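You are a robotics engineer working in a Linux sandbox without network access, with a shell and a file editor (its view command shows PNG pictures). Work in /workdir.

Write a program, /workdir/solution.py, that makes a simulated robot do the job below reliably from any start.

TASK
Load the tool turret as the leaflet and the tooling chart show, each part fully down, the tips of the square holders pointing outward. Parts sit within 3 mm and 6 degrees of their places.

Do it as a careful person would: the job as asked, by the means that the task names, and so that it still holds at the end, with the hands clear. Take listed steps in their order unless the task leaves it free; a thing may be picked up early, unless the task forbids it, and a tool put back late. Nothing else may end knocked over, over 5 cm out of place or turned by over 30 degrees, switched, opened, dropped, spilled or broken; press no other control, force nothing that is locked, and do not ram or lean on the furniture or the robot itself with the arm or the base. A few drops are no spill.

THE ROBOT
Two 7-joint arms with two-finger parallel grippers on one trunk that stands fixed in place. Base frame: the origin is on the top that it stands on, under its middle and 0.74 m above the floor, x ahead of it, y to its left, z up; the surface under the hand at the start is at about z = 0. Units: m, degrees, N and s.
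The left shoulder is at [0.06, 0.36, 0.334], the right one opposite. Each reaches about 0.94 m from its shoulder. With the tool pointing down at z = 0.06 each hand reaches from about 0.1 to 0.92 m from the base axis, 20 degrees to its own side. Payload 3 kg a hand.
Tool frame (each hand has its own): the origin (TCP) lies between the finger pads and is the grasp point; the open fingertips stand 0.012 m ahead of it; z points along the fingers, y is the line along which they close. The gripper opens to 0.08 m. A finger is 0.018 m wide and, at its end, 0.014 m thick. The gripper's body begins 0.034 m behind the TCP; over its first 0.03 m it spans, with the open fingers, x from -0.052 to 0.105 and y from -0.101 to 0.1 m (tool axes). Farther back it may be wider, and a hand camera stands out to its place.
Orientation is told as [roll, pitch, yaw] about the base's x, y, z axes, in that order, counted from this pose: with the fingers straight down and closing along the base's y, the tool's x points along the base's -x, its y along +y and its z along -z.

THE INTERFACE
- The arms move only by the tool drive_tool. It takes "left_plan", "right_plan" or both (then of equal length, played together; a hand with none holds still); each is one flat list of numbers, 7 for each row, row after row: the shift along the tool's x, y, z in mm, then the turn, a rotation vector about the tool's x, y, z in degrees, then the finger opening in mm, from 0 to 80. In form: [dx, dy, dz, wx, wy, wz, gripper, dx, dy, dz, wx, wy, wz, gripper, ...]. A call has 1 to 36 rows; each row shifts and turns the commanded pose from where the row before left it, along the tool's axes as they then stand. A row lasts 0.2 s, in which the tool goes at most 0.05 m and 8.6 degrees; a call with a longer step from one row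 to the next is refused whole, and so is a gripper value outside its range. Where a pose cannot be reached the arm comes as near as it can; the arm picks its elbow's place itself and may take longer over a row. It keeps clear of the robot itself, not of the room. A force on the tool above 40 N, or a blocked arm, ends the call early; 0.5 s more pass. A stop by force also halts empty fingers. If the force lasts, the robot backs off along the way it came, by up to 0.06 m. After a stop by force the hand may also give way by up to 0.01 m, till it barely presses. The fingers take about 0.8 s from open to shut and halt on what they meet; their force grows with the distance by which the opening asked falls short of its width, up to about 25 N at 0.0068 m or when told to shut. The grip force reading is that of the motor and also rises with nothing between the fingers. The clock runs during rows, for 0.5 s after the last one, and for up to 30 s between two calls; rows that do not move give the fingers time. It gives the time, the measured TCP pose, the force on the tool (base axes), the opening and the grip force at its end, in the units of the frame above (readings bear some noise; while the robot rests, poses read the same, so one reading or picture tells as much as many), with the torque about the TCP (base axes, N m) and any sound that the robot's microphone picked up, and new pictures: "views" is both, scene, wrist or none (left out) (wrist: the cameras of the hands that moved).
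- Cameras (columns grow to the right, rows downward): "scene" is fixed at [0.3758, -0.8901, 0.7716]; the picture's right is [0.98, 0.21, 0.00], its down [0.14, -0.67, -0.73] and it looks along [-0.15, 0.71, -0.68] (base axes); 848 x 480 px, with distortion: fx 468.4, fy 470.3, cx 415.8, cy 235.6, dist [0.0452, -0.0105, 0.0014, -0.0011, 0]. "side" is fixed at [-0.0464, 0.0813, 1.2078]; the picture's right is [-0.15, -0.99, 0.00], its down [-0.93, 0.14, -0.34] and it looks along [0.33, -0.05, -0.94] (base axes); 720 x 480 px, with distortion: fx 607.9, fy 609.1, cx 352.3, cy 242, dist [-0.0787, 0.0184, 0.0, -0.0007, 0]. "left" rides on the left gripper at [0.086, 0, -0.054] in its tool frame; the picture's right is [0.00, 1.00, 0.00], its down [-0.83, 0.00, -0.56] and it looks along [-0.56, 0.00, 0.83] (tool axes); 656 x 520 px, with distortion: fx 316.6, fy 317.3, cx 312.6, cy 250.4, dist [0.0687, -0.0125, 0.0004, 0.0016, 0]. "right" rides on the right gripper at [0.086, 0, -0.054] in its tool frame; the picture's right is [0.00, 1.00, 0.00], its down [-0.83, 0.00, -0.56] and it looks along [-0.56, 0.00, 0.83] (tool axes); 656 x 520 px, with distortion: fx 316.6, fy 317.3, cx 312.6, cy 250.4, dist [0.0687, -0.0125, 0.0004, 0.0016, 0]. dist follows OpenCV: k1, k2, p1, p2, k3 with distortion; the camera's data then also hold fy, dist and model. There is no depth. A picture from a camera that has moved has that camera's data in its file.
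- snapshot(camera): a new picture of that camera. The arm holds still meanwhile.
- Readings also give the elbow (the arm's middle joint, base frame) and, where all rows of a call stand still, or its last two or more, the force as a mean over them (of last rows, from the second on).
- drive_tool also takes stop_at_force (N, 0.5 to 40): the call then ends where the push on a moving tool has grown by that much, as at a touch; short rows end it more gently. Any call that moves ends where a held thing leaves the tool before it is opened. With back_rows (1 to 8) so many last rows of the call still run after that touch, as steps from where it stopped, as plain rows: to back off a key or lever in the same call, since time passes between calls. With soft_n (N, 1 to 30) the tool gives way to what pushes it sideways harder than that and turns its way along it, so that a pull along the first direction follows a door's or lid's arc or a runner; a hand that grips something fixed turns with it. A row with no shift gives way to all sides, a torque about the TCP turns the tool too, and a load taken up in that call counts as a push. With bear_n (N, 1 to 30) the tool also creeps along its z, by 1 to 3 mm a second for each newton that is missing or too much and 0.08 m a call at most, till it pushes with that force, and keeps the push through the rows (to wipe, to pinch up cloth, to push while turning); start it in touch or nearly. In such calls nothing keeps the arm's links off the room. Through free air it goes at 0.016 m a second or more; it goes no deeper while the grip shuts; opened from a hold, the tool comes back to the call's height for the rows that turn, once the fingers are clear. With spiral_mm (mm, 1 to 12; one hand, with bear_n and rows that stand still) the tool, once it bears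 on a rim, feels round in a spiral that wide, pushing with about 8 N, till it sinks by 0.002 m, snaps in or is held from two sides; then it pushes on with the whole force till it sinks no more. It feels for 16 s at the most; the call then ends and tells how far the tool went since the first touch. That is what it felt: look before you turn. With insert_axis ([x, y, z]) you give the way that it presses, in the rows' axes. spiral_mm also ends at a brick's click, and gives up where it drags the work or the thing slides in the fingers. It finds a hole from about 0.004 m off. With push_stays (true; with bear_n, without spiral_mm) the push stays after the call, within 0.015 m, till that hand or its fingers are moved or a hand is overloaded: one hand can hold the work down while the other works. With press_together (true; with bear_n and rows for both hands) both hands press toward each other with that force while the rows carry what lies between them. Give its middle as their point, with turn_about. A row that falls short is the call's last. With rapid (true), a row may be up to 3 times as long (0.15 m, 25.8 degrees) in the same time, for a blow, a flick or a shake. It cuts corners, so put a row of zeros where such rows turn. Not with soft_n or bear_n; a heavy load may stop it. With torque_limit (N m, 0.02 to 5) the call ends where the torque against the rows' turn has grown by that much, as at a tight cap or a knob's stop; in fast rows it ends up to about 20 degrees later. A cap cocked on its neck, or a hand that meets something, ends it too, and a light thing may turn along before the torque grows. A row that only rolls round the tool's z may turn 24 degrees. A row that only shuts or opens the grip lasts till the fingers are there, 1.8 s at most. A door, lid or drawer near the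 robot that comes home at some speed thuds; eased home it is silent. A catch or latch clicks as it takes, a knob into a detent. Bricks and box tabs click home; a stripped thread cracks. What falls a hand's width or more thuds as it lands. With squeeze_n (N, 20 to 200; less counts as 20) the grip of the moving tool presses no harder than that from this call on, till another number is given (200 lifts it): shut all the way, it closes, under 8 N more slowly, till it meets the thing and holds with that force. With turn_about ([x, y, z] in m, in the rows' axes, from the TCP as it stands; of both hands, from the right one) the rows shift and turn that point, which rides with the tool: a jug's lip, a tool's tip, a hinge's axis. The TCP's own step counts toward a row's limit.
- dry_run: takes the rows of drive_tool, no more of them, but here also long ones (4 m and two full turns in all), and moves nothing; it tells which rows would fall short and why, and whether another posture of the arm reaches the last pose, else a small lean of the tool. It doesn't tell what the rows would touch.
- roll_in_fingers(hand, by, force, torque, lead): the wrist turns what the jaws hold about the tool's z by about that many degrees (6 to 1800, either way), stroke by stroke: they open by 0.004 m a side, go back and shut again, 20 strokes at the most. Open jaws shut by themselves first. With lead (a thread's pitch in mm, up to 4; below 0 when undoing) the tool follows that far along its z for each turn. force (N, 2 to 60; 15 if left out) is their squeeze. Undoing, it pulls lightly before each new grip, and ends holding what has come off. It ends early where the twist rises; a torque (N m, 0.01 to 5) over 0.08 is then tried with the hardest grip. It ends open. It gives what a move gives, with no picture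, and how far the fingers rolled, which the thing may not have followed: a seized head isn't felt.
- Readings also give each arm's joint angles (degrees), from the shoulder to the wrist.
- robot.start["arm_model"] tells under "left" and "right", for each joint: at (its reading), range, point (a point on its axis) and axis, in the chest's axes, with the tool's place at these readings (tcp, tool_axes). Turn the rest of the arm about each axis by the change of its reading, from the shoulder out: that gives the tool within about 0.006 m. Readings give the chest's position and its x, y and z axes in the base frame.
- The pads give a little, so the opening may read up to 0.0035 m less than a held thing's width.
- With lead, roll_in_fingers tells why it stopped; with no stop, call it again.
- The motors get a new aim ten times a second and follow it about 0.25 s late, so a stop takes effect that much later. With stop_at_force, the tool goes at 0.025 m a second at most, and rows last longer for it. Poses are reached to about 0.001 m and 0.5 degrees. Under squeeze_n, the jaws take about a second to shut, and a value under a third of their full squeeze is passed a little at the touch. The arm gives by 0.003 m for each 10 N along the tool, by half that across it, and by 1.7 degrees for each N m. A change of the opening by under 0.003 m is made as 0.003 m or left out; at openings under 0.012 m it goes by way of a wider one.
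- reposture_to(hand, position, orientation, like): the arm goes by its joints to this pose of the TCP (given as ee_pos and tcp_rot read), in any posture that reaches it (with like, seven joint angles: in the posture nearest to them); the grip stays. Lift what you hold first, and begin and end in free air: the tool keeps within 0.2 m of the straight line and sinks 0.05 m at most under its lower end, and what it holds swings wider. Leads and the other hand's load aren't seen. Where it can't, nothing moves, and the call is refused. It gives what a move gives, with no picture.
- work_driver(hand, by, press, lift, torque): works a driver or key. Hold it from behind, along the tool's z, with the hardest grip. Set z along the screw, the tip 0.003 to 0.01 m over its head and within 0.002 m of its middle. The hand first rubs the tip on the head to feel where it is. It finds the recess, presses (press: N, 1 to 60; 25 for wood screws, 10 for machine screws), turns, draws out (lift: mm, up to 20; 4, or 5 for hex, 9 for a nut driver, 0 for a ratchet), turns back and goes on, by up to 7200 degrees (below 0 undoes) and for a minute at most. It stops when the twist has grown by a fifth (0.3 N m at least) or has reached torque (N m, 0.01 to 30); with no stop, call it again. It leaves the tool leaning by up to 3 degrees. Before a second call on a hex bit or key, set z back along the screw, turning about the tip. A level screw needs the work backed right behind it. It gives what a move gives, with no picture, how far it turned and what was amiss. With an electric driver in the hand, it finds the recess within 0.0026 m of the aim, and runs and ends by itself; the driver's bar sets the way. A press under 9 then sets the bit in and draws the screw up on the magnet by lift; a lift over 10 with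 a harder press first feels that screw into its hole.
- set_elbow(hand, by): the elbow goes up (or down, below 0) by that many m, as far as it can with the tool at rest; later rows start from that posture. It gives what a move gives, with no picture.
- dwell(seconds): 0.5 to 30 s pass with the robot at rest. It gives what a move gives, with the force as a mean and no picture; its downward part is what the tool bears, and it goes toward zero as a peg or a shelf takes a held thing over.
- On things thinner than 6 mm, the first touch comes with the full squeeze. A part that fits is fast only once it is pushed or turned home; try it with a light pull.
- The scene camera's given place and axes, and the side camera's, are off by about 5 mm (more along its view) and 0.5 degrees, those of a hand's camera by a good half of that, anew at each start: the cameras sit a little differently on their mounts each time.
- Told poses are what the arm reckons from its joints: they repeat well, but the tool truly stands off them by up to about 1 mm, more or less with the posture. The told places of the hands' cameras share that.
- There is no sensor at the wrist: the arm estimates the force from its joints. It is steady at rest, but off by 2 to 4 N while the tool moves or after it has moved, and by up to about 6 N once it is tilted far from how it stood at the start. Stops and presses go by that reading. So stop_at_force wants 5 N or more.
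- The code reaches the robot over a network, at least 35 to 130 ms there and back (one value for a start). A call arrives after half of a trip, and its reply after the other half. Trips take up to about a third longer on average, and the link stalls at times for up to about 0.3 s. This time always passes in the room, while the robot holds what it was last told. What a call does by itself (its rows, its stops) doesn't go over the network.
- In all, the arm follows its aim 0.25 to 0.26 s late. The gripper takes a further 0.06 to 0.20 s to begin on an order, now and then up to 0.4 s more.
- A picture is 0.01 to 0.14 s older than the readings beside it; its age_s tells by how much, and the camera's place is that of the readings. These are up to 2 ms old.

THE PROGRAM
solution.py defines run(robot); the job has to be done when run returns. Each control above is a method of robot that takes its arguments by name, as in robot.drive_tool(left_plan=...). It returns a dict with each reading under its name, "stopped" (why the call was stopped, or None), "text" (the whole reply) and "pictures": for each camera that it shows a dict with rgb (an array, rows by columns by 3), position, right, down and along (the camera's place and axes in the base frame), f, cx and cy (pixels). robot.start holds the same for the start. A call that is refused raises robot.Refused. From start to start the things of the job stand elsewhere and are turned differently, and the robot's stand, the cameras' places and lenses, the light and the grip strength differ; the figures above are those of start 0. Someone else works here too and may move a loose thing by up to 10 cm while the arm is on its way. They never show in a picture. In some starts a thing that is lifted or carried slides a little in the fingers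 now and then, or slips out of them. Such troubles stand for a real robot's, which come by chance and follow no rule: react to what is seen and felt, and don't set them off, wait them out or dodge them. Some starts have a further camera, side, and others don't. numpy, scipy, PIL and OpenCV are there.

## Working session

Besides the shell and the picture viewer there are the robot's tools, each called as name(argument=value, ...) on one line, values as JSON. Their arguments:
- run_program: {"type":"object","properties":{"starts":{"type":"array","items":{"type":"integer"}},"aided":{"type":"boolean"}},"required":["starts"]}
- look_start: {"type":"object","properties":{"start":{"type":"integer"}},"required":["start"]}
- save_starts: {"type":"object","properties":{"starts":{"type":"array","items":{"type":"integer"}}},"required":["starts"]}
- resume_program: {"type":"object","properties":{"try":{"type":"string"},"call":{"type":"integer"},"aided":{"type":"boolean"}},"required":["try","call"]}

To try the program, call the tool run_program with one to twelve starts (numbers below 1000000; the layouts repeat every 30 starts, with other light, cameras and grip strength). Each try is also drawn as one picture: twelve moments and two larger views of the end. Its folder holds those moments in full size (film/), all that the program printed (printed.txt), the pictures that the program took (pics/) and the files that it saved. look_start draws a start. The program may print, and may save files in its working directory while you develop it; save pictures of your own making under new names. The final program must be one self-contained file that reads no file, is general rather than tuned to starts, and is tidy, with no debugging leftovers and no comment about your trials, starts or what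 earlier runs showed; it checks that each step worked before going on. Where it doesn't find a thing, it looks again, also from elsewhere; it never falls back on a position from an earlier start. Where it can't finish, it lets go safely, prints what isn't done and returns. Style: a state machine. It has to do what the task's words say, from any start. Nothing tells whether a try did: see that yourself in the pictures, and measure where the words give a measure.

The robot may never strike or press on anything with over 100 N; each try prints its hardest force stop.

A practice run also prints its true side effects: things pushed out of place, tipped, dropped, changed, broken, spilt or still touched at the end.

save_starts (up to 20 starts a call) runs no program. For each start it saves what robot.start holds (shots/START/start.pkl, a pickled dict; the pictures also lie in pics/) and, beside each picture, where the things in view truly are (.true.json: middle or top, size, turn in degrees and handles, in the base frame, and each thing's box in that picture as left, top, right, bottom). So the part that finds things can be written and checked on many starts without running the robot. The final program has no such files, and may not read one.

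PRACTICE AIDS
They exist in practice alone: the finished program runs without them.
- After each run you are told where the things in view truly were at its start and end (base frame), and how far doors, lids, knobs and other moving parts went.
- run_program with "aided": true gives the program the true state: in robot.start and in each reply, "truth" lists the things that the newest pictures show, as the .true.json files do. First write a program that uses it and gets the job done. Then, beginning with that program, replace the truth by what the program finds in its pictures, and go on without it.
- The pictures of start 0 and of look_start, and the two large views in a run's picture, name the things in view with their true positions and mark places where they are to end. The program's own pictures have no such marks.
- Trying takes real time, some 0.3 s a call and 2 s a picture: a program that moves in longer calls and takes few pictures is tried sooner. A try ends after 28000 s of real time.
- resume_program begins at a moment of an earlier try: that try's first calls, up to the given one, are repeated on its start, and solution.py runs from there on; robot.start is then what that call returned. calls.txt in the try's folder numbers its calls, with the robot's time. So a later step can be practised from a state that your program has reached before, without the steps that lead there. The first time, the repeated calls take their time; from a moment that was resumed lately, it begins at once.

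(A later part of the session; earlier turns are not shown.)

View /workdir/view/a.png

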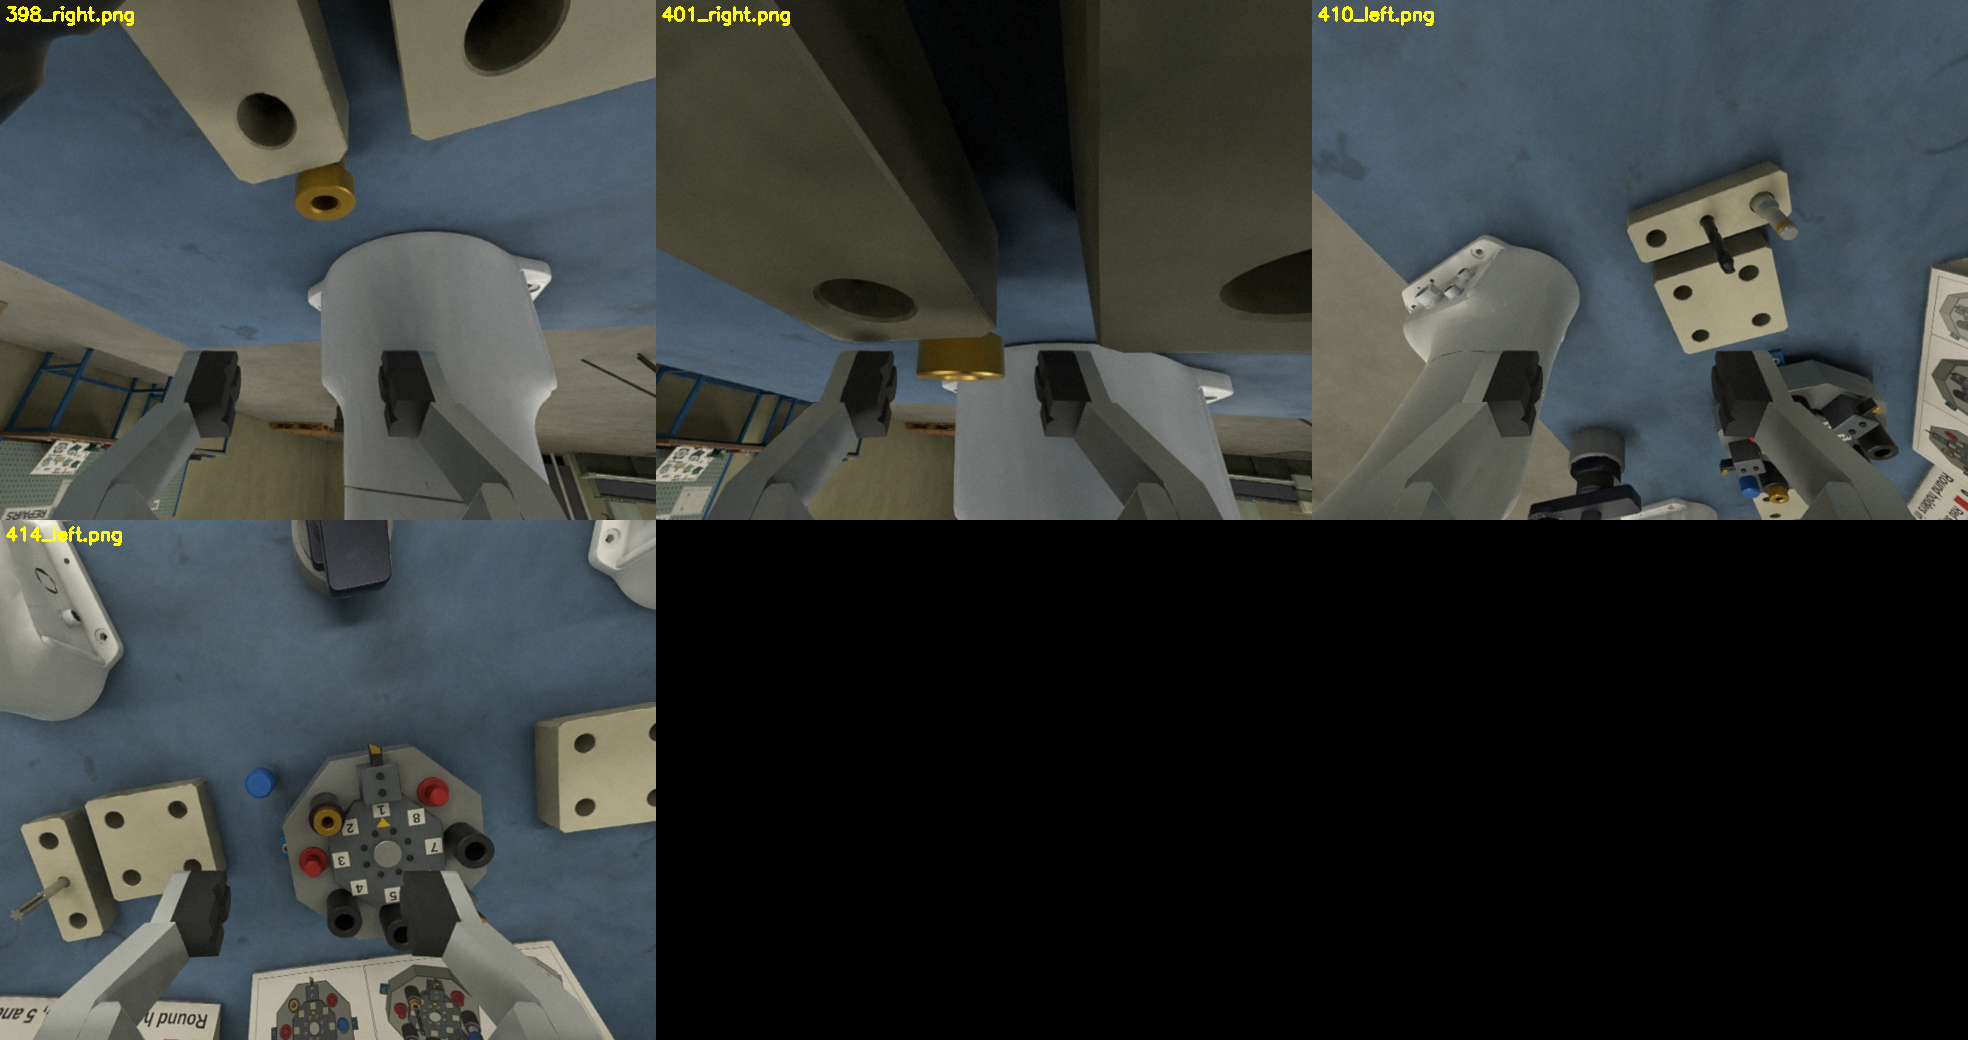

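```bash
cd /workdir; cat src/p7_planning.py
```

```text
# ---------------------------------------------------------------------------------- planning

Grip = namedtuple("Grip", "cost pose width")              # pose: the tool in the part's frame
Stance = namedtuple("Stance", "cost tool hover")          # hover: the joints with the tool risen
Plan = namedtuple("Plan", "cost arm part width pick goal job", defaults=[None])      # a nudge: width 0, goal a shift
EASY, HARD, NUDGE = 5.5, 11, 15                           # costs: taken at once; worth avoiding; that of a nudge
RISE, STRIDE = 0.075, 0.025
PLAY = 0.003                                              # the least gap between an open finger and its part
SPINS = spun(np.arange(24) * np.pi / 12)


@functools.cache
def grips(kind):
    """The ways to hold a part of that kind: both pads meet it well, and nothing else of the hand does."""
    shape, found = Thing(kind), []
    for hold in kind.holds:
        offsets = sorted({sign * offset for offset in hold.offsets for sign in (1, -1)})
        pads = np.array([[(x, y, z) for x in (-0.006, 0, 0.006) for z in (-0.003, 0.003, 0.009)]
                         for y in (-hold.width / 2, hold.width / 2)])
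        tilts = rad(np.arange(-180, 180, 15))
        for height, offset, way, tilt in itertools.product(hold.heights, offsets, hold.ways, tilts):
            past_axis = 0.009 * (abs(np.sin(tilt)) + abs(np.cos(tilt))) - abs(offset)
            if kind.symmetric and way is ENDWISE:
                if offset < 0 or abs(tilt - np.pi / 2) > 0.01:
                    continue
            elif offset * np.sin(tilt) < -1e-6 or (kind.symmetric and past_axis < 0.0035):
                continue
            for flip in range(1 if kind.symmetric else 2):
                pose = (frame(height * Z, way) @ frame(offset * X, turn(1, tilt) @ DOWN @ turn(2, flip * np.pi))
                        @ frame(-PAD * Z))
                if (shape.distance(apply(pose, pads)).min(1).max() < 0.0021
                        and shape.distance(apply(pose, BODY_POINTS)).min() > 0.004
                        and shape.distance(apply(pose, finger_points(hold.width + 0.002))).min() > 0.0009):
                    sight = (pose @ CAMERA)[:3, 3] - pose[:3, 3]
                    hidden = kind.length * sum(abs(sight[2]) > share * norm(sight) for share in (0.85, 0.94))
                    cost = 0.25 * hold.heights.index(height) + 80 * abs(offset) + 2 * (way is ENDWISE) + 15 * hidden
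                    found.append(Grip(cost, pose, hold.width))
    return found


def cheapest(options):
    return min(filter(None, options), key=lambda option: option.cost, default=None)


def lean_cost(tools):
    return 1.5 * np.arccos(np.clip(-tools[..., 2, 2], -1, 1)) ** 2


def holding(kind, poses, grip):
    """The tool poses with which the grip holds a part at any of these poses."""
    return (np.reshape(poses, (-1, 1, 4, 4)) @ (SPINS if kind.symmetric else SPINS[:1]) @ grip).reshape(-1, 4, 4)


def ranked(kind, *ends):
    """The grips worth trying for a part that has to be held at these poses, each after its least cost."""
    bounds = [(grip.cost + sum(lean_cost(holding(kind, poses, grip.pose)).min() for poses in ends), grip)
              for grip in grips(kind)]
    return sorted((pair for pair in bounds if pair[0] < 7), key=lambda pair: pair[0])


def hand_costs(tools, width, things, leeway=0.0):
    """The cost of coming down to each tool pose with the fingers just open; inf where there is no room."""
    costs, tight = np.where(tools[:, 2, 2] < 0.05, lean_cost(tools), np.inf), np.zeros(len(tools), bool)
    for height, weight in ((0, 1), (0.02, 0), (RISE, 0.3)):
        for points, wanted, scale in ((finger_points(width + 2 * PLAY), 0.0012, 0.002), (BODY_POINTS, 0.006, 0.006)):
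            free = np.isfinite(costs)
            gaps = clearance(things, apply(shifted(tools[free], height * Z), points),
                             enough=wanted + 4 * scale) + leeway
            costs[free] += np.where(gaps > wanted / 4,
                                    2 * weight * np.exp(np.minimum((wanted - gaps) / scale, 1)), np.inf)
            tight[free] |= gaps < wanted
    return costs + 7 * tight


def opening_for(tool, width, things):
    """The opening that shares the room fairly between the part and its neighbours."""
    for play in (0.008, 0.006, 0.0045):
        points = apply(shifted(tool, 0.004 * Z), finger_points(width + 2 * play))
        if clearance(things, points[None] + (0, 0, 0))[0] > 0.7 * play:
            return width + 2 * play
    return width + 2 * PLAY


def ways_to_let_go(kind):
    """The ways to rest, from upright on, and a slant from which a part that stood on its head tips onto its side."""
    return sorted(kind.rests + [turn(1, rad(30)) @ kind.rests[1]], key=lambda axes: -axes[2, 2])


def pushers(part, way):
    """Tool poses with the fingers together, low behind a part that is to be pushed that way; and their costs."""
    pitches, yaws = np.reshape(np.meshgrid(rad([0, 20, -20, 42, -42]), np.arange(12) * np.pi / 6), (2, -1))
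    tools = frame(axes=tool_axes(pitches, yaws + np.arctan2(way[1], way[0])))
    tools = shifted(tools, -0.006 * tools[:, :3, 2])
    heights = apply(part.pose, part.kind.vertices)[:, 2]
    tips = heights.min() + np.clip(np.ptp(heights) / 2 - 0.005, 0.003, 0.012)
    tools[:, 2, 3] += tips - apply(tools, finger_points(2 * PLAY))[..., 2].min(1)
    starts, costs = [], []
    for aside in np.array([0, 0.25, -0.25, 0.6, -0.6]) * part.kind.size:
        line = part.middle + aside * np.cross(Z, way) - np.arange(0.09, 0, -0.002)[:, None] * way
        gaps = part.distance(line)
        for gap in (0.014, 0.021) if gaps.min() < 0.006 else ():
            starts.append(line[np.argmax(gaps < gap)] * (1, 1, 0))
            costs.append(0.5 * np.sin(2 * yaws) ** 2 + 4 * abs(aside) / part.kind.size)
    return shifted(tools, np.array(starts)[:, None]).reshape(-1, 4, 4), np.ravel(costs)


class Planner:
    """Chooses arms, grips and postures for looking and for carrying."""

    def __init__(self, rig):
        self.rig, self.scene = rig, rig.scene
        self.assessed = set()                             # parts known to stay within easy reach
        self.known_picks = defaultdict(dict)              # by part and grip, while the scene stays as it is
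        self.failed = []                                  # tool poses at which a grip went wrong
        self.shifts = Counter()                           # how often each part was set aside

    def stance(self, arm, tools, costs, near, things, rise=RISE):
        """The cheapest free posture for one of the tool poses from which the tool can rise; or None."""
        free = np.flatnonzero(np.isfinite(costs))
        postures = [arm.postures(tool, 110 if len(free) < 8 else 50) for tool in tools[free]]
        which = np.repeat(free, [len(joints) for joints in postures])
        joints = np.vstack(postures + [np.zeros((0, 7))])

        def strain(joints):
            return (np.exp(-abs(arm.slack(joints)) / 0.12).sum(-1) + 0.12 * norm((joints - HOME) * JOINT_WEIGHTS)
                    + 0.07 * joints[..., 2] ** 2 + 0.05 * joints[..., 4] ** 2
                    + 0.1 * norm((joints - near) * JOINT_WEIGHTS))

        order = np.argsort(costs[which] + 2 * strain(joints))
        for first in range(0, min(len(order), 600), 100):
            batch = order[first:first + 100]
            room = self.rig.link_room(arm, joints[batch], things, PARK)
            batch, room = batch[room > 0], room[room > 0]
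            if not len(batch):
                continue
            way = arm.follow(joints[batch], [shifted(tools[which[batch]], z * Z) for z in np.linspace(0, rise, 4)])
            room = np.minimum(room, self.rig.link_room(arm, way[:, -1], things, PARK))
            swing = norm(np.diff(way, axis=1)).max(1)
            good = (room > 0) & (arm.slack(way).min((1, 2)) > rad(3)) & (swing < 0.22)
            for barred in arm.barred:
                good &= norm(way[:, -1] - barred) > 0.8
            totals = (costs[which[batch]] + strain(way[:, 0]) + strain(way[:, -1]) + np.exp(-abs(room) / 0.012)
                      + 10 * np.maximum(swing - 0.1, 0))
            if good.any():
                best = np.where(good, totals, np.inf).argmin()
                return Stance(totals[best], tools[which[batch[best]]], way[best, -1])
        return None

    def viewpoint(self, arm, tools):
        """A stance for the first of the tool poses, or one that costs clearly less; or None."""
        tools = np.reshape(tools, (-1, 4, 4))
        free = clearance(self.scene.things, apply(tools, HAND_BALLS), HAND_RADII) > 0.015
        costs = np.where(free, 0.02 * np.arange(len(tools)), np.inf)
        return self.stance(arm, tools, costs, arm.joints, self.scene.things, 0)

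    def picks(self, part, grip, things):
        """The stances, by arm, in which the part can be taken with the grip."""
        tools = holding(part.kind, part.pose, grip.pose)
        costs = hand_costs(tools, grip.width, things)
        for tool in self.failed:
            costs += 4 * (norm(apply(tools, HAND_BALLS) - apply(tool, HAND_BALLS)).max(1) < 0.02)
        stances = {arm: self.stance(arm, tools, costs, arm.joints, things) for arm in self.rig.arms}
        return {arm: stance for arm, stance in stances.items() if stance}

    def effort(self, part, things):
        """The cost of picking the part up among these things, unless it is plainly easy."""
        least = np.inf
        for bound, grip in ranked(part.kind, part.pose):
            if bound > least - 0.8 or least < 2:
                break
            least = min([least] + [grip.cost + stance.cost for stance in self.picks(part, grip, things).values()])
        return least

    def handy(self, part, things):
        """Whether a part that lies among these things is easy to stand up."""
        return any(stance.cost < 4.5 for _, grip in ranked(part.kind, part.pose, np.eye(4))[:4]
                   for stance in self.picks(part, grip, things).values())

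    def carry(self, part, goals):
        """The cheapest plan to take the part to the first of the goals that is easy to get to; or None.

        Each goal is one or more poses that are equally good.
        """
        things, picks, best = self.scene.without(part), self.known_picks[part], None
        for goal in goals:
            for bound, grip in ranked(part.kind, part.pose, goal):
                if best and bound > best.cost - 1.2:
                    break
                if id(grip) not in picks:
                    picks[id(grip)] = self.picks(part, grip, things)
                starts = {arm: start for arm, start in picks[id(grip)].items()
                          if not best or grip.cost + start.cost < best.cost - 1}
                if not starts:
                    continue
                tools = holding(part.kind, goal, grip.pose)
                costs = hand_costs(tools, grip.width, things)
                for arm, start in starts.items():
                    end = self.stance(arm, tools, costs, start.hover, things)
                    if end and (not best or grip.cost + start.cost + end.cost < best.cost):
                        best = Plan(grip.cost + start.cost + end.cost, arm, part, grip.width, start, goal)
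            if best and best.cost - best.pick.cost < EASY:
                break
        return best

    def set_down(self, arm, goal):
        """The stance in which the arm's load is at the goal; or None."""
        tools = holding(arm.load.kind, goal, inverse(arm.load.pose))
        costs = hand_costs(tools, round(arm.opening, 3), self.scene.things, 0.0015)
        return self.stance(arm, tools, costs, arm.joints, self.scene.things)

    def openness(self, part, places):
        """The room for the part at these places, and their merit, which also counts reach and the bench's edge."""
        inside = -self.scene.bench.kind.key.sideways(places)
        room = np.min([thing.distance(places) for thing in self.scene.without(part)] + [inside - 0.05], 0)
        reach = np.min([abs(norm(places[:, :2] - arm.shoulder[:2]) - 0.42) for arm in self.rig.arms], 0)
        chance = self.scene.chance.normal(0, 0.004, len(places))
        return room, np.minimum(room, 0.14) - 0.3 * (np.maximum(reach - 0.08, 0) + np.maximum(0.3 - inside, 0)) + chance

    def rests(self, part, ways):
        """Goals where a part can be set aside in the open, for each of the ways in which it may be turned."""
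        kind, things = part.kind, self.scene.without(part)
        places = at_height(np.mgrid[0.16:0.56:0.02, -0.8:0.8:0.02].reshape(2, -1).T, 0.02)
        room, merit = self.openness(part, places)
        away = norm(places[:, :2] - part.middle[:2])
        merit = np.where((room < kind.size + 0.01) | (away < 0.05), -np.inf, merit - 0.04 * away)
        spots = []
        while len(spots) < 5 and np.isfinite(merit.max()):
            spots.append(places[merit.argmax(), :2])
            merit[norm(places[:, :2] - spots[-1]) < 0.12] = -np.inf
        for axes in ways:
            standing = abs(axes[2, 2]) > 0.99
            yaws = np.arange(1 if standing and kind.symmetric else 8) * np.pi / 4
            goals = [kind.resting(spot, turn(2, yaws) @ axes) for spot in spots]
            if not standing:
                yield from filter(len, (poses[[self.handy(Thing(kind, pose), things) for pose in poses]]
                                        for poses in goals))
            if not standing or kind.length < 10 * kind.shank.radius:
                yield from goals
            if axes[2, 2] > 0.99:
                yield from (seat @ spun(yaws) for seat in self.scene.free_seats(kind, HOLDER_STAND, TOOL_STAND))

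    def in_the_way(self, seat, loose):
        """The loose parts that keep a part from coming down onto its seat."""
        points = np.vstack([apply(shifted(seat.pose, z * Z), seat.kind.surface) for z in (0, 0.03, 0.06)])
        return [part for part in loose if part.distance(points).min() < 0.002]

    def rescue(self, part, seats, fixed):
        """A plan to set the part aside, if what goes into the turret before it would hem it in; or None."""
        last = max(index for index, (kind, _) in enumerate(JOBS) if kind is part.kind)
        future = list(seats.values())[:max(last, len(STEPS[0]))]
        near = min(norm(other.middle - part.middle) for other in future) < 0.2
        later = self.effort(part, fixed + future) if near else 0
        if later < 4 or self.effort(part, fixed) >= later - 1.5:
            self.assessed.add(part)
        elif self.effort(part, self.scene.without(part)) < later - 1:
            return self.aside(part)
        return None

    def aside(self, part):
        """A plan to set the part aside, as upright as it fairly can be; or None."""
        plans, ways = [], [axes for axes in ways_to_let_go(part.kind) if axes[2, 2] > part.axis[2] - 0.1]
        if self.shifts[part] < 4 and not self.scene.carries(part):
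            for _, goals in itertools.groupby(self.rests(part, ways), lambda goal: round(goal[0, 2, 2], 1)):
                plans += filter(None, [self.carry(part, goals)])
                if plans and plans[-1].cost < HARD + self.shifts[part]:
                    return plans[-1]
        return cheapest(plans)

    def outlook(self, part, way):
        """What it would cost to get at the part after a push, and whether there is room for it."""
        things, pose = self.scene.without(part), shifted(part.pose, way)
        room, merit = self.openness(part, part.middle[None] + way)
        if room[0] < 0.005 or clearance(things, apply(pose, part.kind.surface)[None])[0] < -0.008:
            return np.inf
        handy = defaultdict(list)
        for grip in (grip for grip in grips(part.kind) if grip.cost < 0.9):
            handy[grip.width] += [tool for tool in holding(part.kind, pose, grip.pose) if tool[2, 2] < -0.95]
        ease = min([12] + [hand_costs(np.array(tools), width, things).min() for width, tools in handy.items() if tools])
        returns = sum(norm(part.middle + way - place) < 0.02 for place in self.scene.in_vain)
        return ease - 60 * merit[0] + 12 * norm(way) + 3 * returns

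    def nudge(self, part):
        """A plan to push a part that is hard to grip toward the open; or None."""
        things, options = self.scene.without(part), []
        for way in at_height(circle(1, 16, self.scene.chance.random()), 0):
            outlooks = itertools.takewhile(np.isfinite,
                                           (self.outlook(part, steps * STRIDE * way) for steps in range(1, 7)))
            options += [(outlook, tuple(way), steps) for steps, outlook in enumerate(outlooks, 1)]

        @functools.cache
        def hands(way, steps):
            tools, costs = hands(way, steps - 1) if steps else pushers(part, np.array(way))
            here = hand_costs(shifted(tools, steps * STRIDE * np.array(way)), 0, things + [part] * (not steps))
            costs = np.maximum(costs, here + (0 if steps else costs))
            return tools[np.isfinite(costs)], costs[np.isfinite(costs)]

        for _, way, steps in sorted(options):
            plans, push = [], steps * STRIDE * np.array(way)
            for arm in self.rig.arms:
                if start := self.stance(arm, *hands(way, steps), arm.joints, things):
                    path = arm.follow(start.hover, [start.tool, *between(start.tool, shifted(start.tool, push), 6)])
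                    if arm.slack(path).min() > rad(2) and self.rig.link_room(arm, path, things, PARK).min() > 0:
                        plans.append(Plan(NUDGE + 0.1 * start.cost, arm, part, 0, start, push))
            if plans:
                return cheapest(plans)
        return None

    def next_carry(self, jobs, placed):
        """A plan that does one of the jobs, or else makes way for one; or None."""
        self.known_picks.clear()
        seats = loaded(self.scene.all(TURRET)[0], placed)
        loose = [part for part in self.scene.all(*PARTS) if part not in placed.values()]
        loose.sort(key=lambda part: -round(part.axis[2], 1))
        for part in loose:
            if part not in self.assessed and (plan := self.rescue(part, seats, self.scene.without(*loose))):
                return plan
        plans, obstacles = [], []
        wanted = [part for part in loose if any(part.kind is kind for kind, _ in jobs)]
        for job, part in itertools.product(jobs, wanted):
            if part.kind is job[0]:
                blocking = self.in_the_way(seats[job], [other for other in loose if other is not part])
                obstacles += blocking
                if not blocking and not self.scene.carries(part) and (plan := self.carry(part, [seats[job].pose])):
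                    plans.append(plan._replace(job=job))
                    if plan.cost < EASY:
                        return plans[-1]
        near = [other for part in wanted + [seats[job] for job in jobs] for other in loose
                if norm(other.middle - part.middle) < 0.12]
        for part in dict.fromkeys(obstacles + wanted + near):
            if any(plan.cost < HARD for plan in plans):
                break
            if not (plans and self.shifts[part] and part.axis[2] > 0.99):
                plans += filter(None, [self.aside(part)])
        for part in obstacles + wanted:
            if not any(plan.cost < NUDGE + 2 for plan in plans) and not self.scene.carries(part):
                plans += filter(None, [self.nudge(part)])
        return cheapest(plans)
```

```bash
cd /workdir; cat src/p8_looking.py src/p9_machine.py
```

```text
# ----------------------------------------------------------------------------------- looking

# The survey's camera places (x, y toward the arm's own side, z), with yaw and dip in degrees.
SURVEY = np.array([(0.2, -0.03, 0.42, -20, 80), (0.22, 0.2, 0.42, -40, 88), (0.33, 0.08, 0.46, 0, 90),
                   (0.44, 0.15, 0.5, 90, 88), (0.44, 0.58, 0.5, 90, 88), (0.34, 0.4, 0.46, 0, 90),
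                   (0.18, 0.6, 0.44, 35, 88), (0.3, 0.72, 0.44, 0, 88)])
UNSEEN = Thing(Kind("all that may stand on the bench",
                    [box(0.17, 0.8, -1, 1, 0, 0.27), box(-0.1, 0.2, -1, 1, 0, 0.13), box(0.7, 0.9, -1, 1, 0, 0.9)]))


class Eyes:
    """Takes the hand cameras to where they see what is asked."""

    def __init__(self, planner):
        self.planner, self.rig, self.scene = planner, planner.rig, planner.scene

    def snap(self, arm, reach=np.inf):
        view = View(arm, self.rig.other(arm), self.rig.robot.snapshot(camera=arm.name)["pictures"][arm.name], reach)
        if arm.white is not None:
            view.develop()
        trace("snap", view, self.scene, reach)
        return view

    def tour(self, arm, shots):
        """A view for each shot that the arm can get to; a shot is a list of tool poses, the best first."""
        self.rig.park(self.rig.other(arm))
        views = []
        for tools in shots:
            stance = self.planner.viewpoint(arm, tools)
            with contextlib.suppress(NoWay):
                if stance:
                    self.rig.travel(arm, stance.hover)
                    views.append(self.snap(arm))
        return views

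    def everywhere(self, scatter=0.0):
        """Views of the whole bench, from the survey's places or scattered about them."""
        views = []
        for arm in self.rig.arms:
            places = SURVEY + scatter * self.scene.chance.normal(0, (0.05, 0.05, 0.03, 30, 8), SURVEY.shape)
            views += self.tour(arm, [looking(np.array([x, y * arm.side, z]), 0, rad(yaw * arm.side), rad(dip))
                                     for x, y, z, yaw, dip in places])
        return views

    def around(self, place, distance, arm=None):
        """Views of a place from three sides, by the given arm or the nearer one."""
        arm = arm or min(self.rig.arms, key=lambda arm: norm(arm.shoulder - place))
        heading = np.arctan2(*(place - arm.shoulder)[1::-1]) + self.scene.chance.normal(0, 0.15)
        return self.tour(arm, [[looking(place, distance * far, heading + rad(side + swing), rad(dip))
                                for far in (1, 1.3) for dip in (58, 72) for swing in (0, 20, -20)]
                               for side in (-80, 0, 80)])


# ------------------------------------------------------------------------- the state machine

State = enum.Enum("State", "SURVEY CHOOSE APPROACH NUDGE GRIP LIFT CARRY ALIGN LOWER RELEASE "
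                           "RECOVER REVIEW INSPECT LET_GO DONE")
IN_HAND, BELOW = 0.13, 0.22                               # how far a part is from the camera
MOST_TROUBLES, MOST_CARRIES, MOST_SEARCHES, MOST_ATTEMPTS = 30, 70, 3, 4


class Loader:
    """Each state is the method of that name; it checks its own result and returns the next state."""

    def __init__(self, robot):
        self.rig = Rig(robot)
        self.scene = self.rig.scene
        self.planner = Planner(self.rig)
        self.eyes = Eyes(self.planner)
        self.arm = self.rig.arms[0]
        self.plan = None                                  # the carry in hand
        self.target = None                                # the tool pose that the hand is making for
        self.doubt = None                                 # the place to look at after a trouble
        self.doubted = []                                 # places where a thing was missed, and looked for since
        self.retaken = Counter()                          # by kind, how often a load was hard to make out
        self.troubles = self.carries = self.searches = self.attempts = self.new_aims = 0
        self.inspected = False

    def run(self):
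        state = State.SURVEY
        while state is not State.DONE:
            try:
                trace("state", state.name)
                state = getattr(self, state.name.lower())()
            except (Trouble, self.rig.robot.Refused, ValueError, LookupError, cv2.error) as trouble:
                print(f"{state.name.lower()}: {trouble}")
                trace("trouble", type(trouble).__name__, str(trouble), __import__("traceback").format_exc())
                self.troubles += 1
                if state in (State.GRIP, State.NUDGE):
                    self.planner.failed.append(self.target)
                state = (State.DONE if state is State.LET_GO else
                         State.RECOVER if self.troubles < MOST_TROUBLES else State.LET_GO)
        placed = self.scene.placed()
        undone = [f"{kind.name} in station {station}" for kind, station in JOBS if (kind, station) not in placed]
        print("Not done: " + ", ".join(undone) if undone else "The turret is loaded.")

    def survey(self):
        """Draws the hands up and back, then finds all things, and how the cameras sit on the hands."""
        self.scene.things[:] = self.scene.all(MAST, FOOT) + [UNSEEN]
        for arm in self.rig.arms:
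            self.rig.rise(arm, 0.34 - arm.pose[2, 3])
            if arm.pose[0, 3] > 0.56:
                self.rig.advance(arm, shifted(arm.pose, (0.54 - arm.pose[0, 3]) * X), 0.03)
        views = self.eyes.everywhere(scatter=min(self.troubles, 1))
        self.scene.things.remove(UNSEEN)
        self.scene.balance(views)
        self.scene.find_bench(views)
        self.scene.search_furniture(views)
        if any(self.scene.missing()[kind] for kind in (TURRET, *BOARDS)):
            self.scene.bench = None
            raise Trouble("the turret or a board is not to be seen")
        self.scene.calibrate(views)
        self.scene.prop_boards(views)
        self.scene.search_parts(views)
        hub = self.scene.all(TURRET)[0].middle
        for arm in self.rig.arms[::-1]:
            views += self.eyes.around(hub, 0.22, arm)
        self.scene.calibrate(views)
        for part in self.scene.all(*PARTS):
            self.scene.confirm(part, views)
        self.doubt = hub
        return State.REVIEW if self.scene.missing() else State.CHOOSE

    def choose(self):
        """Plans the next carry for the first step of the leaflet that is not done."""
        placed = self.scene.placed()
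        steps = [[job for job in step if job not in placed] for step in STEPS]
        if not any(steps):
            return State.LET_GO if self.inspected else State.INSPECT
        jobs = next(filter(None, steps))
        self.plan = self.planner.next_carry(jobs, placed)
        trace("plan", self.plan)
        if self.plan and self.carries < MOST_CARRIES:
            self.arm, self.inspected = self.plan.arm, False
            return State.APPROACH
        self.searches += 1
        self.doubt = None
        for arm in self.rig.arms:
            arm.barred.clear()
        for part in self.scene.all(*dict(jobs)):
            if self.searches == 2 and part not in placed.values():
                self.scene.forget(part)
        return State.REVIEW if self.searches <= MOST_SEARCHES and not self.plan else State.LET_GO

    def sight(self, view):
        """Checks the part before the hand and its neighbours; tells by how far the aim had to change."""
        part, before = self.plan.part, self.plan.part.pose
        missed = [part] if view.shows(part, self.scene.things) and not self.scene.confirm(part, [view]) else []
        for thing in missed + self.scene.gone(view):
            if all(norm(thing.middle - place) > 0.006 for place in self.doubted):
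                self.doubted.append(thing.middle)
                self.doubt = thing.middle
                raise Trouble(f"a {thing.kind.name} is not where it was")
        aim, self.target = self.target, part.pose @ inverse(before) @ self.target
        return norm(self.target[:3, 3] - aim[:3, 3]) + 0.01 * norm(rotvec(self.target[:3, :3] @ aim[:3, :3].T))

    def approach(self):
        """Brings the open hand over the part, and looks whether it is still there."""
        arm, part = self.arm, self.plan.part
        self.target, self.doubt = self.plan.pick.tool, part.middle
        self.rig.park(self.rig.other(arm))
        width = self.plan.width
        self.rig.set_fingers(arm, opening_for(self.target, width, self.scene.without(part)) if width else 2 * PLAY)
        try:
            self.rig.travel(arm, self.plan.pick.hover)
        except NoWay:
            return State.CHOOSE
        self.carries += 1
        change = self.sight(self.eyes.snap(arm, BELOW))
        cramped = np.isinf(hand_costs(self.target[None], width, self.scene.without(part), 0.0005 * self.new_aims)[0])
        if cramped or change > 0.004 * (1 + self.new_aims):
            self.new_aims += 1
            return State.CHOOSE
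        return State.GRIP if width else State.NUDGE

    def nudge(self):
        """Comes down behind a part that is hemmed in and pushes it gently toward the open; then seeks it anew."""
        arm, part, push = self.arm, self.plan.part, self.plan.goal
        self.rig.glide(arm, shifted(self.target, RISE * Z))
        self.rig.glide(arm, self.target, 0.005, force=7)
        self.rig.feel(arm, shifted(self.target, push), 0.004, 7)
        self.scene.forget(part)
        self.doubt = part.middle + (arm.pose - self.target)[:3, 3]
        self.rig.rise(arm, RISE)
        return State.REVIEW

    def grip(self):
        """Comes down round the part, shuts the fingers and checks their opening."""
        arm, part = self.arm, self.plan.part
        self.rig.glide(arm, shifted(self.target, RISE * Z))
        self.rig.glide(arm, self.target, 0.005, force=7)
        view = self.eyes.snap(arm, IN_HAND)
        correction = self.sight(view)
        inverted = self.scene.upside_down(part, view)
        if inverted:
            part.pose = part.pose @ STOPPER.end_for_end
        if inverted or correction > 0.012:
            self.rig.rise(arm, RISE)
            return State.CHOOSE
        if correction > 0.001:
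            self.rig.glide(arm, self.target, 0.003, force=7)
        opening = arm.asked
        self.rig.set_fingers(arm, 0)
        trace("grip", part, self.plan.width, arm.opening)
        if not -0.0035 < arm.opening - self.plan.width < 0.002:
            self.rig.set_fingers(arm, opening)
            self.scene.forget(part)
            raise Trouble(f"the fingers did not close on the {part.kind.name}")
        self.scene.things.remove(part)
        arm.load = Thing(part.kind, inverse(self.target) @ part.pose)
        self.attempts = self.new_aims = 0
        return State.LIFT

    @property
    def wary(self):
        """Whether the load has to be set down in the open and taken anew."""
        return self.attempts > MOST_ATTEMPTS

    def measure(self, view):
        """Sees how the load lies in the fingers, and tells whether that is much as before and plain to see."""
        load, axis = self.arm.load, self.arm.load.axis
        edges = self.scene.measure(load, view, self.attempts > 1).edges
        swung = angle_between(load.axis, axis) > rad(15)
        unsure = (edges < 0.6 or view.end_on(Thing(load.kind, view.tool @ load.pose)) if swung
                  else edges < 0.36 and self.retaken[load.kind] < 2)
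        if unsure and not self.wary:
            self.retaken[load.kind] += not swung
            self.attempts = MOST_ATTEMPTS + 1
        return not swung and not self.wary

    def lift(self):
        """Lifts the part clear and looks how it lies in the fingers."""
        arm, part = self.arm, self.plan.part
        self.rig.rise(arm, RISE)
        self.check_hold()
        view = self.eyes.snap(arm, IN_HAND)
        self.measure(view)
        if self.scene.upside_down(Thing(part.kind, view.tool @ arm.load.pose), view):
            part.pose, arm.load.pose = part.pose @ STOPPER.end_for_end, arm.load.pose @ STOPPER.end_for_end
        return State.CARRY

    def carry(self):
        """Takes the load over its goal; failing that, or after mishaps, over a place where it can be set aside."""
        arm, plan = self.arm, self.plan
        self.attempts += 1
        ways = ways_to_let_go(plan.part.kind) + [DOWN @ arm.load.pose[:3, :3]]
        for goal in itertools.chain([plan.goal], self.planner.rests(plan.part, ways), [plan.part.pose]):
            if self.wary and self.scene.socketed(np.reshape(goal, (-1, 4, 4))[0]):
                continue
            for _ in range(3):
                stance = self.planner.set_down(arm, goal)
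                if not stance:
                    break
                with contextlib.suppress(NoWay):
                    self.rig.travel(arm, stance.hover)
                    self.plan = plan._replace(goal=stance.tool @ arm.load.pose,
                                              job=plan.job if goal is plan.goal else None)
                    return State.ALIGN
        arm.barred.clear()
        raise Trouble(f"there is no place for the {plan.part.kind.name}")

    def aim(self):
        """Sees where the load is in the fingers and where its seat is; tells whether the stance still suits."""
        arm, goal = self.arm, self.plan.goal
        self.check_hold()
        before, view = goal @ inverse(arm.load.pose), self.eyes.snap(arm, IN_HAND)
        error = np.zeros(3)
        if self.plan.job:
            error = self.scene.register(view, Thing(arm.load.kind, view.tool @ arm.load.pose))
        self.measure(view)
        self.target = shifted(goal @ inverse(arm.load.pose), error)
        if self.wary and self.scene.socketed(goal):
            return False
        change = norm(apply(self.target, BODY_POINTS) - apply(before, BODY_POINTS)).max()
        return change < 0.008 or self.attempts > 2 * MOST_ATTEMPTS

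    def align(self):
        """Brings the load in line with its goal, and down to just above a socket."""
        arm = self.arm
        if not self.aim():
            return State.CARRY
        self.rig.glide(arm, shifted(self.target, RISE * Z))
        if self.scene.socketed(self.plan.goal):
            heights = np.arange(0, RISE, 0.002)
            gaps = clearance(self.scene.things,
                             apply(shifted(self.plan.goal, heights[:, None] * Z), arm.load.kind.shank.vertices))
            near = heights[min(np.argmax(gaps > 0.008) or len(heights), len(heights) - 1)]
            self.rig.glide(arm, shifted(self.target, near * Z), 0.005, force=8)
            if not self.aim():
                self.rig.rise(arm, RISE - near)
                return State.CARRY
            self.rig.glide(arm, shifted(self.target, near * Z), 0.003)
        return State.LOWER

    def lower(self):
        """Sets the load down till it bears; at a socket, feels for the hole if it stops on the rim."""
        arm = self.arm
        if self.press() > 0.003 and self.scene.socketed(self.plan.goal):
            down = (-arm.pose[2, :3]).tolist()
            self.rig.command("drive_tool", **{f"{arm.name}_plan": [0.0] * 14}, bear_n=8, spiral_mm=4, insert_axis=down)
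            if (short := self.press()) > 0.003:
                raise Trouble(f"the {arm.load.kind.name} stops {short * 1000:.0f} mm short")
            if not self.measure(self.eyes.snap(arm, IN_HAND)):
                raise Trouble(f"the {arm.load.kind.name} may have swung in the fingers")
        return State.RELEASE

    def press(self):
        """Goes straight down until the load bears; tells how far it is from being fully down."""
        arm = self.arm
        depth = arm.pose[2, 3] - self.target[2, 3] + (0.012 if self.wary else 0.002)
        self.check_hold()
        self.rig.feel(arm, shifted(arm.pose, -depth * Z), 0.0025, 10 if self.plan.job else 7)
        trace("lower", None, arm.pose[2, 3] - self.target[2, 3], np.zeros(3))
        self.check_hold()
        return arm.pose[2, 3] - self.target[2, 3]

    def release(self):
        """Lets go, rises, and looks whether the part stays as it was set."""
        arm, part = self.arm, self.plan.part
        self.rig.set_fingers(arm, opening_for(arm.pose, round(arm.opening, 3), self.scene.things))
        arm.load, part.pose = None, self.plan.goal
        self.doubt = part.middle
        self.scene.things.append(part)
        self.planner.shifts[part] += not self.plan.job
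        self.rig.rise(arm, RISE)
        view = self.eyes.snap(arm, BELOW)
        if self.plan.job:
            self.scene.register(view, part)
            self.searches = 0
        verdict = view.shows(part, self.scene.things) and self.scene.confirm(part, [view])
        return State.CHOOSE if verdict and verdict.edges > (0.4 if self.plan.job else 0.5) else State.REVIEW

    def holds(self):
        return self.arm.load is not None and self.arm.opening > 0.008

    def check_hold(self):
        if not self.holds():
            raise Trouble(f"the {self.arm.load.kind.name} slipped out")

    def recover(self):
        """Gets the hand clear after a trouble; a part that is still held is carried on."""
        arm = self.arm
        if self.scene.bench is None:
            return State.SURVEY
        if self.holds():
            self.rig.rise(arm, 0.14 - (arm.pose @ arm.load.pose)[2, 3])
            self.attempts += 1
            self.measure(self.eyes.snap(arm, IN_HAND))
            return State.CARRY
        if arm.load:
            arm.load, self.doubt = None, arm.pose[:3, 3] * (1, 1, 0)
        self.rig.rise(arm, 0.22 - arm.pose[2, 3])
        return State.REVIEW

    def review(self):
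        """Looks again where there is doubt; for what stays missing, over the whole bench and at likely places."""
        views, visited = [], []
        self.scene.hints.clear()
        if self.doubt is not None:
            views = self.eyes.around(self.doubt, 0.28)
            self.scene.review(views)
        if self.scene.missing() or not views:
            self.scene.review(views + self.eyes.everywhere(scatter=1))
        while len(visited) < 3 and (place := self.scene.best_hint(visited)) is not None:
            visited.append(place)
            self.scene.review(self.eyes.around(place, 0.24), lenient=True)
        trace("review", self.scene)
        return State.CHOOSE

    def inspect(self):
        """Looks at the loaded turret from all sides."""
        hub = self.scene.all(TURRET)[0].middle + 0.05 * Z
        self.scene.review([view for arm in self.rig.arms for view in self.eyes.around(hub, 0.28, arm)])
        self.inspected = True
        return State.CHOOSE

    def let_go(self):
        """Sets down what is still held, and takes both hands away."""
        arm = self.arm
        if self.holds():
            self.rig.feel(arm, shifted(arm.pose, -arm.pose[2, 3] * Z), 0.005, 7)
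            self.rig.set_fingers(arm, arm.opening + 2 * PLAY)
        arm.load = None
        for arm in (arm, self.rig.other(arm)):
            self.rig.rise(arm, 0.22 - arm.pose[2, 3])
            with contextlib.suppress(NoWay):
                self.rig.park(arm)
        return State.DONE


def run(robot):
    Loader(robot).run()
```

```bash
cd /workdir; cat dev/hook.py; sed -n 1,60p dev/tr.py; ls runs | tr '\n' ' ' | cut -c1-4000; du -sh runs; df -h /workdir | tail -1
```

```text
"""Recorder proxy for development runs."""
import pickle, time, numpy as np
class Rec:
    def __init__(s,robot):
        s._r=robot; s.start=robot.start; s.Refused=robot.Refused; s.log=[('start',{},s._slim(robot.start),0,0)]; s.n=0; s.t0=time.time()
    def _slim(s,r):
        r=dict(r)
        if 'pictures' in r: r['pictures']={c:{k:v for k,v in p.items() if k!='rgb'} for c,p in r['pictures'].items()}
        return r
    def __getattr__(s,name):
        f=getattr(s._r,name)
        def call(**kw):
            t=time.time()
            try: r=f(**kw)
            except s.Refused as e:
                s.log.append((name,kw,str(e),t-s.t0,time.time()-t)); raise
            s.log.append((name,kw,s._slim(r),t-s.t0,time.time()-t)); return r
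        return call
    def save(s): pickle.dump(s.log,open('rec.pkl','wb'))

TR=[];REC=[None]
def slim(x):
    n=type(x).__name__
    if n=='Thing': return (x.kind.name,x.pose.copy())
    if n=='Verdict': return np.array(x,float)
    if n=='Scene': return dict(things=[slim(t) for t in x.things],bench=None if x.bench is None else x.bench.kind.vertices)
    if n=='View': return dict(arm=x.arm.name,mount=x.arm.mount.copy(),white=x.arm.white,load=slim(x.arm.load))
    if n=='Plan': return dict(cost=x.cost,arm=x.arm.name,part=slim(x.part),width=x.width,tool=x.pick.tool,hover=x.pick.hover,goal=x.goal,job=x.job and x.job[1])
    if isinstance(x,np.ndarray): return x.copy()
    return x
def trace(*a):
    TR.append((len(REC[0].log)-1,time.process_time(),*map(slim,a)))
"""Print the trace of a run, with the truth beside it.  tr.py RUN [from to] [-g]"""
import sys,pickle,numpy as np,glob
from scipy.spatial.transform import Rotation as R
np.set_printoptions(precision=2,suppress=True,linewidth=200)
TN={'round holder':'round tool holder','square holder':'square tool holder','red stopper':'blanking stopper','sleeve':'reducing sleeve'}
MID={'round holder':(0,0,.034),'square holder':(.012,0,.0325),'red stopper':(0,0,.022),'sleeve':(0,0,.019),'stock stop':(0,0,.034),'twist drill':(0,0,.058),'reamer':(0,0,.045),'boring bar':(0,0,.046),'holder stand':(0,0,.019),'tool stand':(0,0,.016)}
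def path(run): return glob.glob(f'/workdir/runs/{run}')[0]
def load(run):
    p=path(run);return pickle.load(open(p+'/rec.pkl','rb')),pickle.load(open(p+'/trace.pkl','rb'))
def mid(th): return (th[1]@np.r_[MID[th[0]],1])[:3]
def tilt(P): return np.degrees(np.arccos(np.clip(P[2,2],-1,1)))
def vs(L,i,th):
    j=i
    while j>0 and L[j][0]!='snapshot': j-=1
    T=[t for t in (L[j][2].get('truth') or []) if t['name']==TN.get(th[0],th[0])]
    if not T: return None
    t=min(T,key=lambda t:np.linalg.norm(mid(th)-t['centre']));return (mid(th)-t['centre'])*1000,t['tilt']
def err(L,i,th):
    v=vs(L,i,th)
    return '' if v is None else f'err{np.round(v[0],1)} tilt {tilt(th[1]):.1f}/{v[1]}'
if __name__=='__main__':
    a=[x for x in sys.argv[1:] if x[0]!='-'];L,T=load(a[0]);lo,hi=(int(a[1]),int(a[2])) if len(a)>2 else (0,1e9)
    last=lo
    for i,cpu,tag,*x in T:
        if not lo<=i<=hi: continue
        for k in range(last+1,i+1):
            r=L[k][2]
            if isinstance(r,str): 'found no way' in r or print(k,'REFUSED',L[k][0],r[:150])
            elif r.get('stopped'): ('changed by as much' in r['stopped'] or 'it sank' in r['stopped']) or print(k,'STOP',r['stopped'][:90])
        last=i
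        if tag=='state':
            if x[0] in('REVIEW','INSPECT','LET_GO','DROPPED','GIVEUP','NUDGE') or '-s' in sys.argv: print(i,f'--{x[0]} cpu {cpu:.0f} real {L[i][3]:.0f}')
        elif tag=='trouble': print(i,'!! TROUBLE',x[1] if x[0] in('Trouble','NoWay') else x[2][-900:])
        elif tag=='plan':
            p=x[0];print(i,'== PLAN',p and f"{p['part'][0]} {np.round(mid(p['part'])*1000)} tilt {tilt(p['part'][1]):.0f} {p['arm']} lean {180-tilt(p['tool']):.0f} cost {p['cost']:.1f} job {p['job']} q {np.round(np.degrees(p['hover'])).astype(int)}")
        elif tag=='confirm' and ('-c' in sys.argv or x[1][2]<0.6 or x[1][3]<0.33): print(i,'confirm',x[0][0],x[1][1:],'moved',np.round((x[0][1]-x[2])[:3,3]*1000,1),err(L,i,x[0]))
        elif tag=='measure' and '-q' not in sys.argv: print(i,'measure',x[1][1:],'d',np.round((mid(x[0])-mid((x[0][0],x[2])))*1000,1),'rot %.1f'%np.degrees(np.linalg.norm(R.from_matrix(x[0][1][:3,:3]@x[2][:3,:3].T).as_rotvec())),err(L,i,x[0]))
        elif tag=='register' and '-r' in sys.argv: print(i,'register',np.round(x[0]*1000,1),round(x[1],2))
        elif tag=='glance' and (x[1][2]<0.5 or '-g' in sys.argv): print(i,'glance',x[0][0],x[1][1:],err(L,i,x[0]))
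        elif tag=='flange' and ('-q' not in sys.argv or abs(x[1]-0.0005)>0.0003): print(i,'flange %.2f'%(x[1]*1000),err(L,i,x[0]))
        elif tag=='grip' and '-q' not in sys.argv: print(i,'grip',x[1],x[2])
        elif tag in('lower','spiral') and ('-q' not in sys.argv or x[1]>0.0012): print(i,tag,'short %.1f'%(x[1]*1000),x[2],(x[0] or '')[31:50])
        elif tag in('lead','socket','settle') and '-l' in sys.argv: print(i,tag,x[0][0],np.round(mid(x[0])*1000) if x[0][0] in MID else '',round(tilt(x[0][1])),*[v[1:] for v in x[1:]])
    print('calls',len(L),'cpu %.0f real %.0f'%(T[-1][1],L[-1][3]))
002_start1 004_start0 005_start0 006_start0 007_start15 007_start3 008_start1 008_start13 008_start15 008_start22 008_start23 008_start25 008_start27 008_start28 008_start3 008_start4 008_start7 008_start8 009_start10 009_start11 009_start12 009_start14 009_start2 009_start30 009_start5 009_start6 009_start9 010_start16 010_start17 010_start18 010_start19 010_start20 010_start21 010_start24 010_start26 010_start29 011_start0 011_start2 012_start0 013_start1 013_start3 013_start5 013_start6 013_start7 013_start9 014_start0 014_start3 015_start22 016_start13 016_start22 016_start23 016_start3 016_start4 016_start8 017_start31 017_start36 018_start100 018_start101 018_start102 018_start104 019_start102 020_start102 021_start102 022_start123 022_start124 022_start128 022_start142 022_start143 022_start146 023_start127 023_start133 023_start135 023_start142 023_start143 023_start145 023_start147 023_start148 024_start127 024_start130 024_start131 024_start132 024_start134 024_start136 024_start139 024_start140 025_start126 025_start129 025_start137 025_start138 025_start141 025_start149 026_start200 026_start201 026_start202 026_start203 026_start204 026_start205 026_start206 026_start207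 026_start208 026_start209 027_start210 027_start211 027_start212 027_start213 027_start214 027_start215 027_start216 027_start217 027_start218 027_start219 028_start219 029_start219 030_start219 031_start220 031_start221 031_start222 031_start223 031_start224 031_start225 031_start226 031_start227 031_start228 031_start229 032_start230 032_start231 032_start232 032_start233 032_start234 032_start235 032_start236 032_start237 032_start238 032_start239 033_start240 033_start241 033_start242 033_start243 033_start244 033_start245 033_start246 033_start247 033_start248 033_start249 034_start244 035_start244 036_start244 037_start244 038_start250 038_start251 038_start252 038_start253 038_start254 038_start255 038_start256 038_start257 038_start258 038_start259 039_start260 039_start261 039_start262 039_start263 039_start264 039_start265 039_start266 039_start267 039_start268 039_start269 040_start270 040_start271 040_start272 040_start273 040_start274 040_start275 040_start276 040_start277 040_start278 040_start279 
9.6G	runs
/dev/vda        252G   12G   70G  14% /
```

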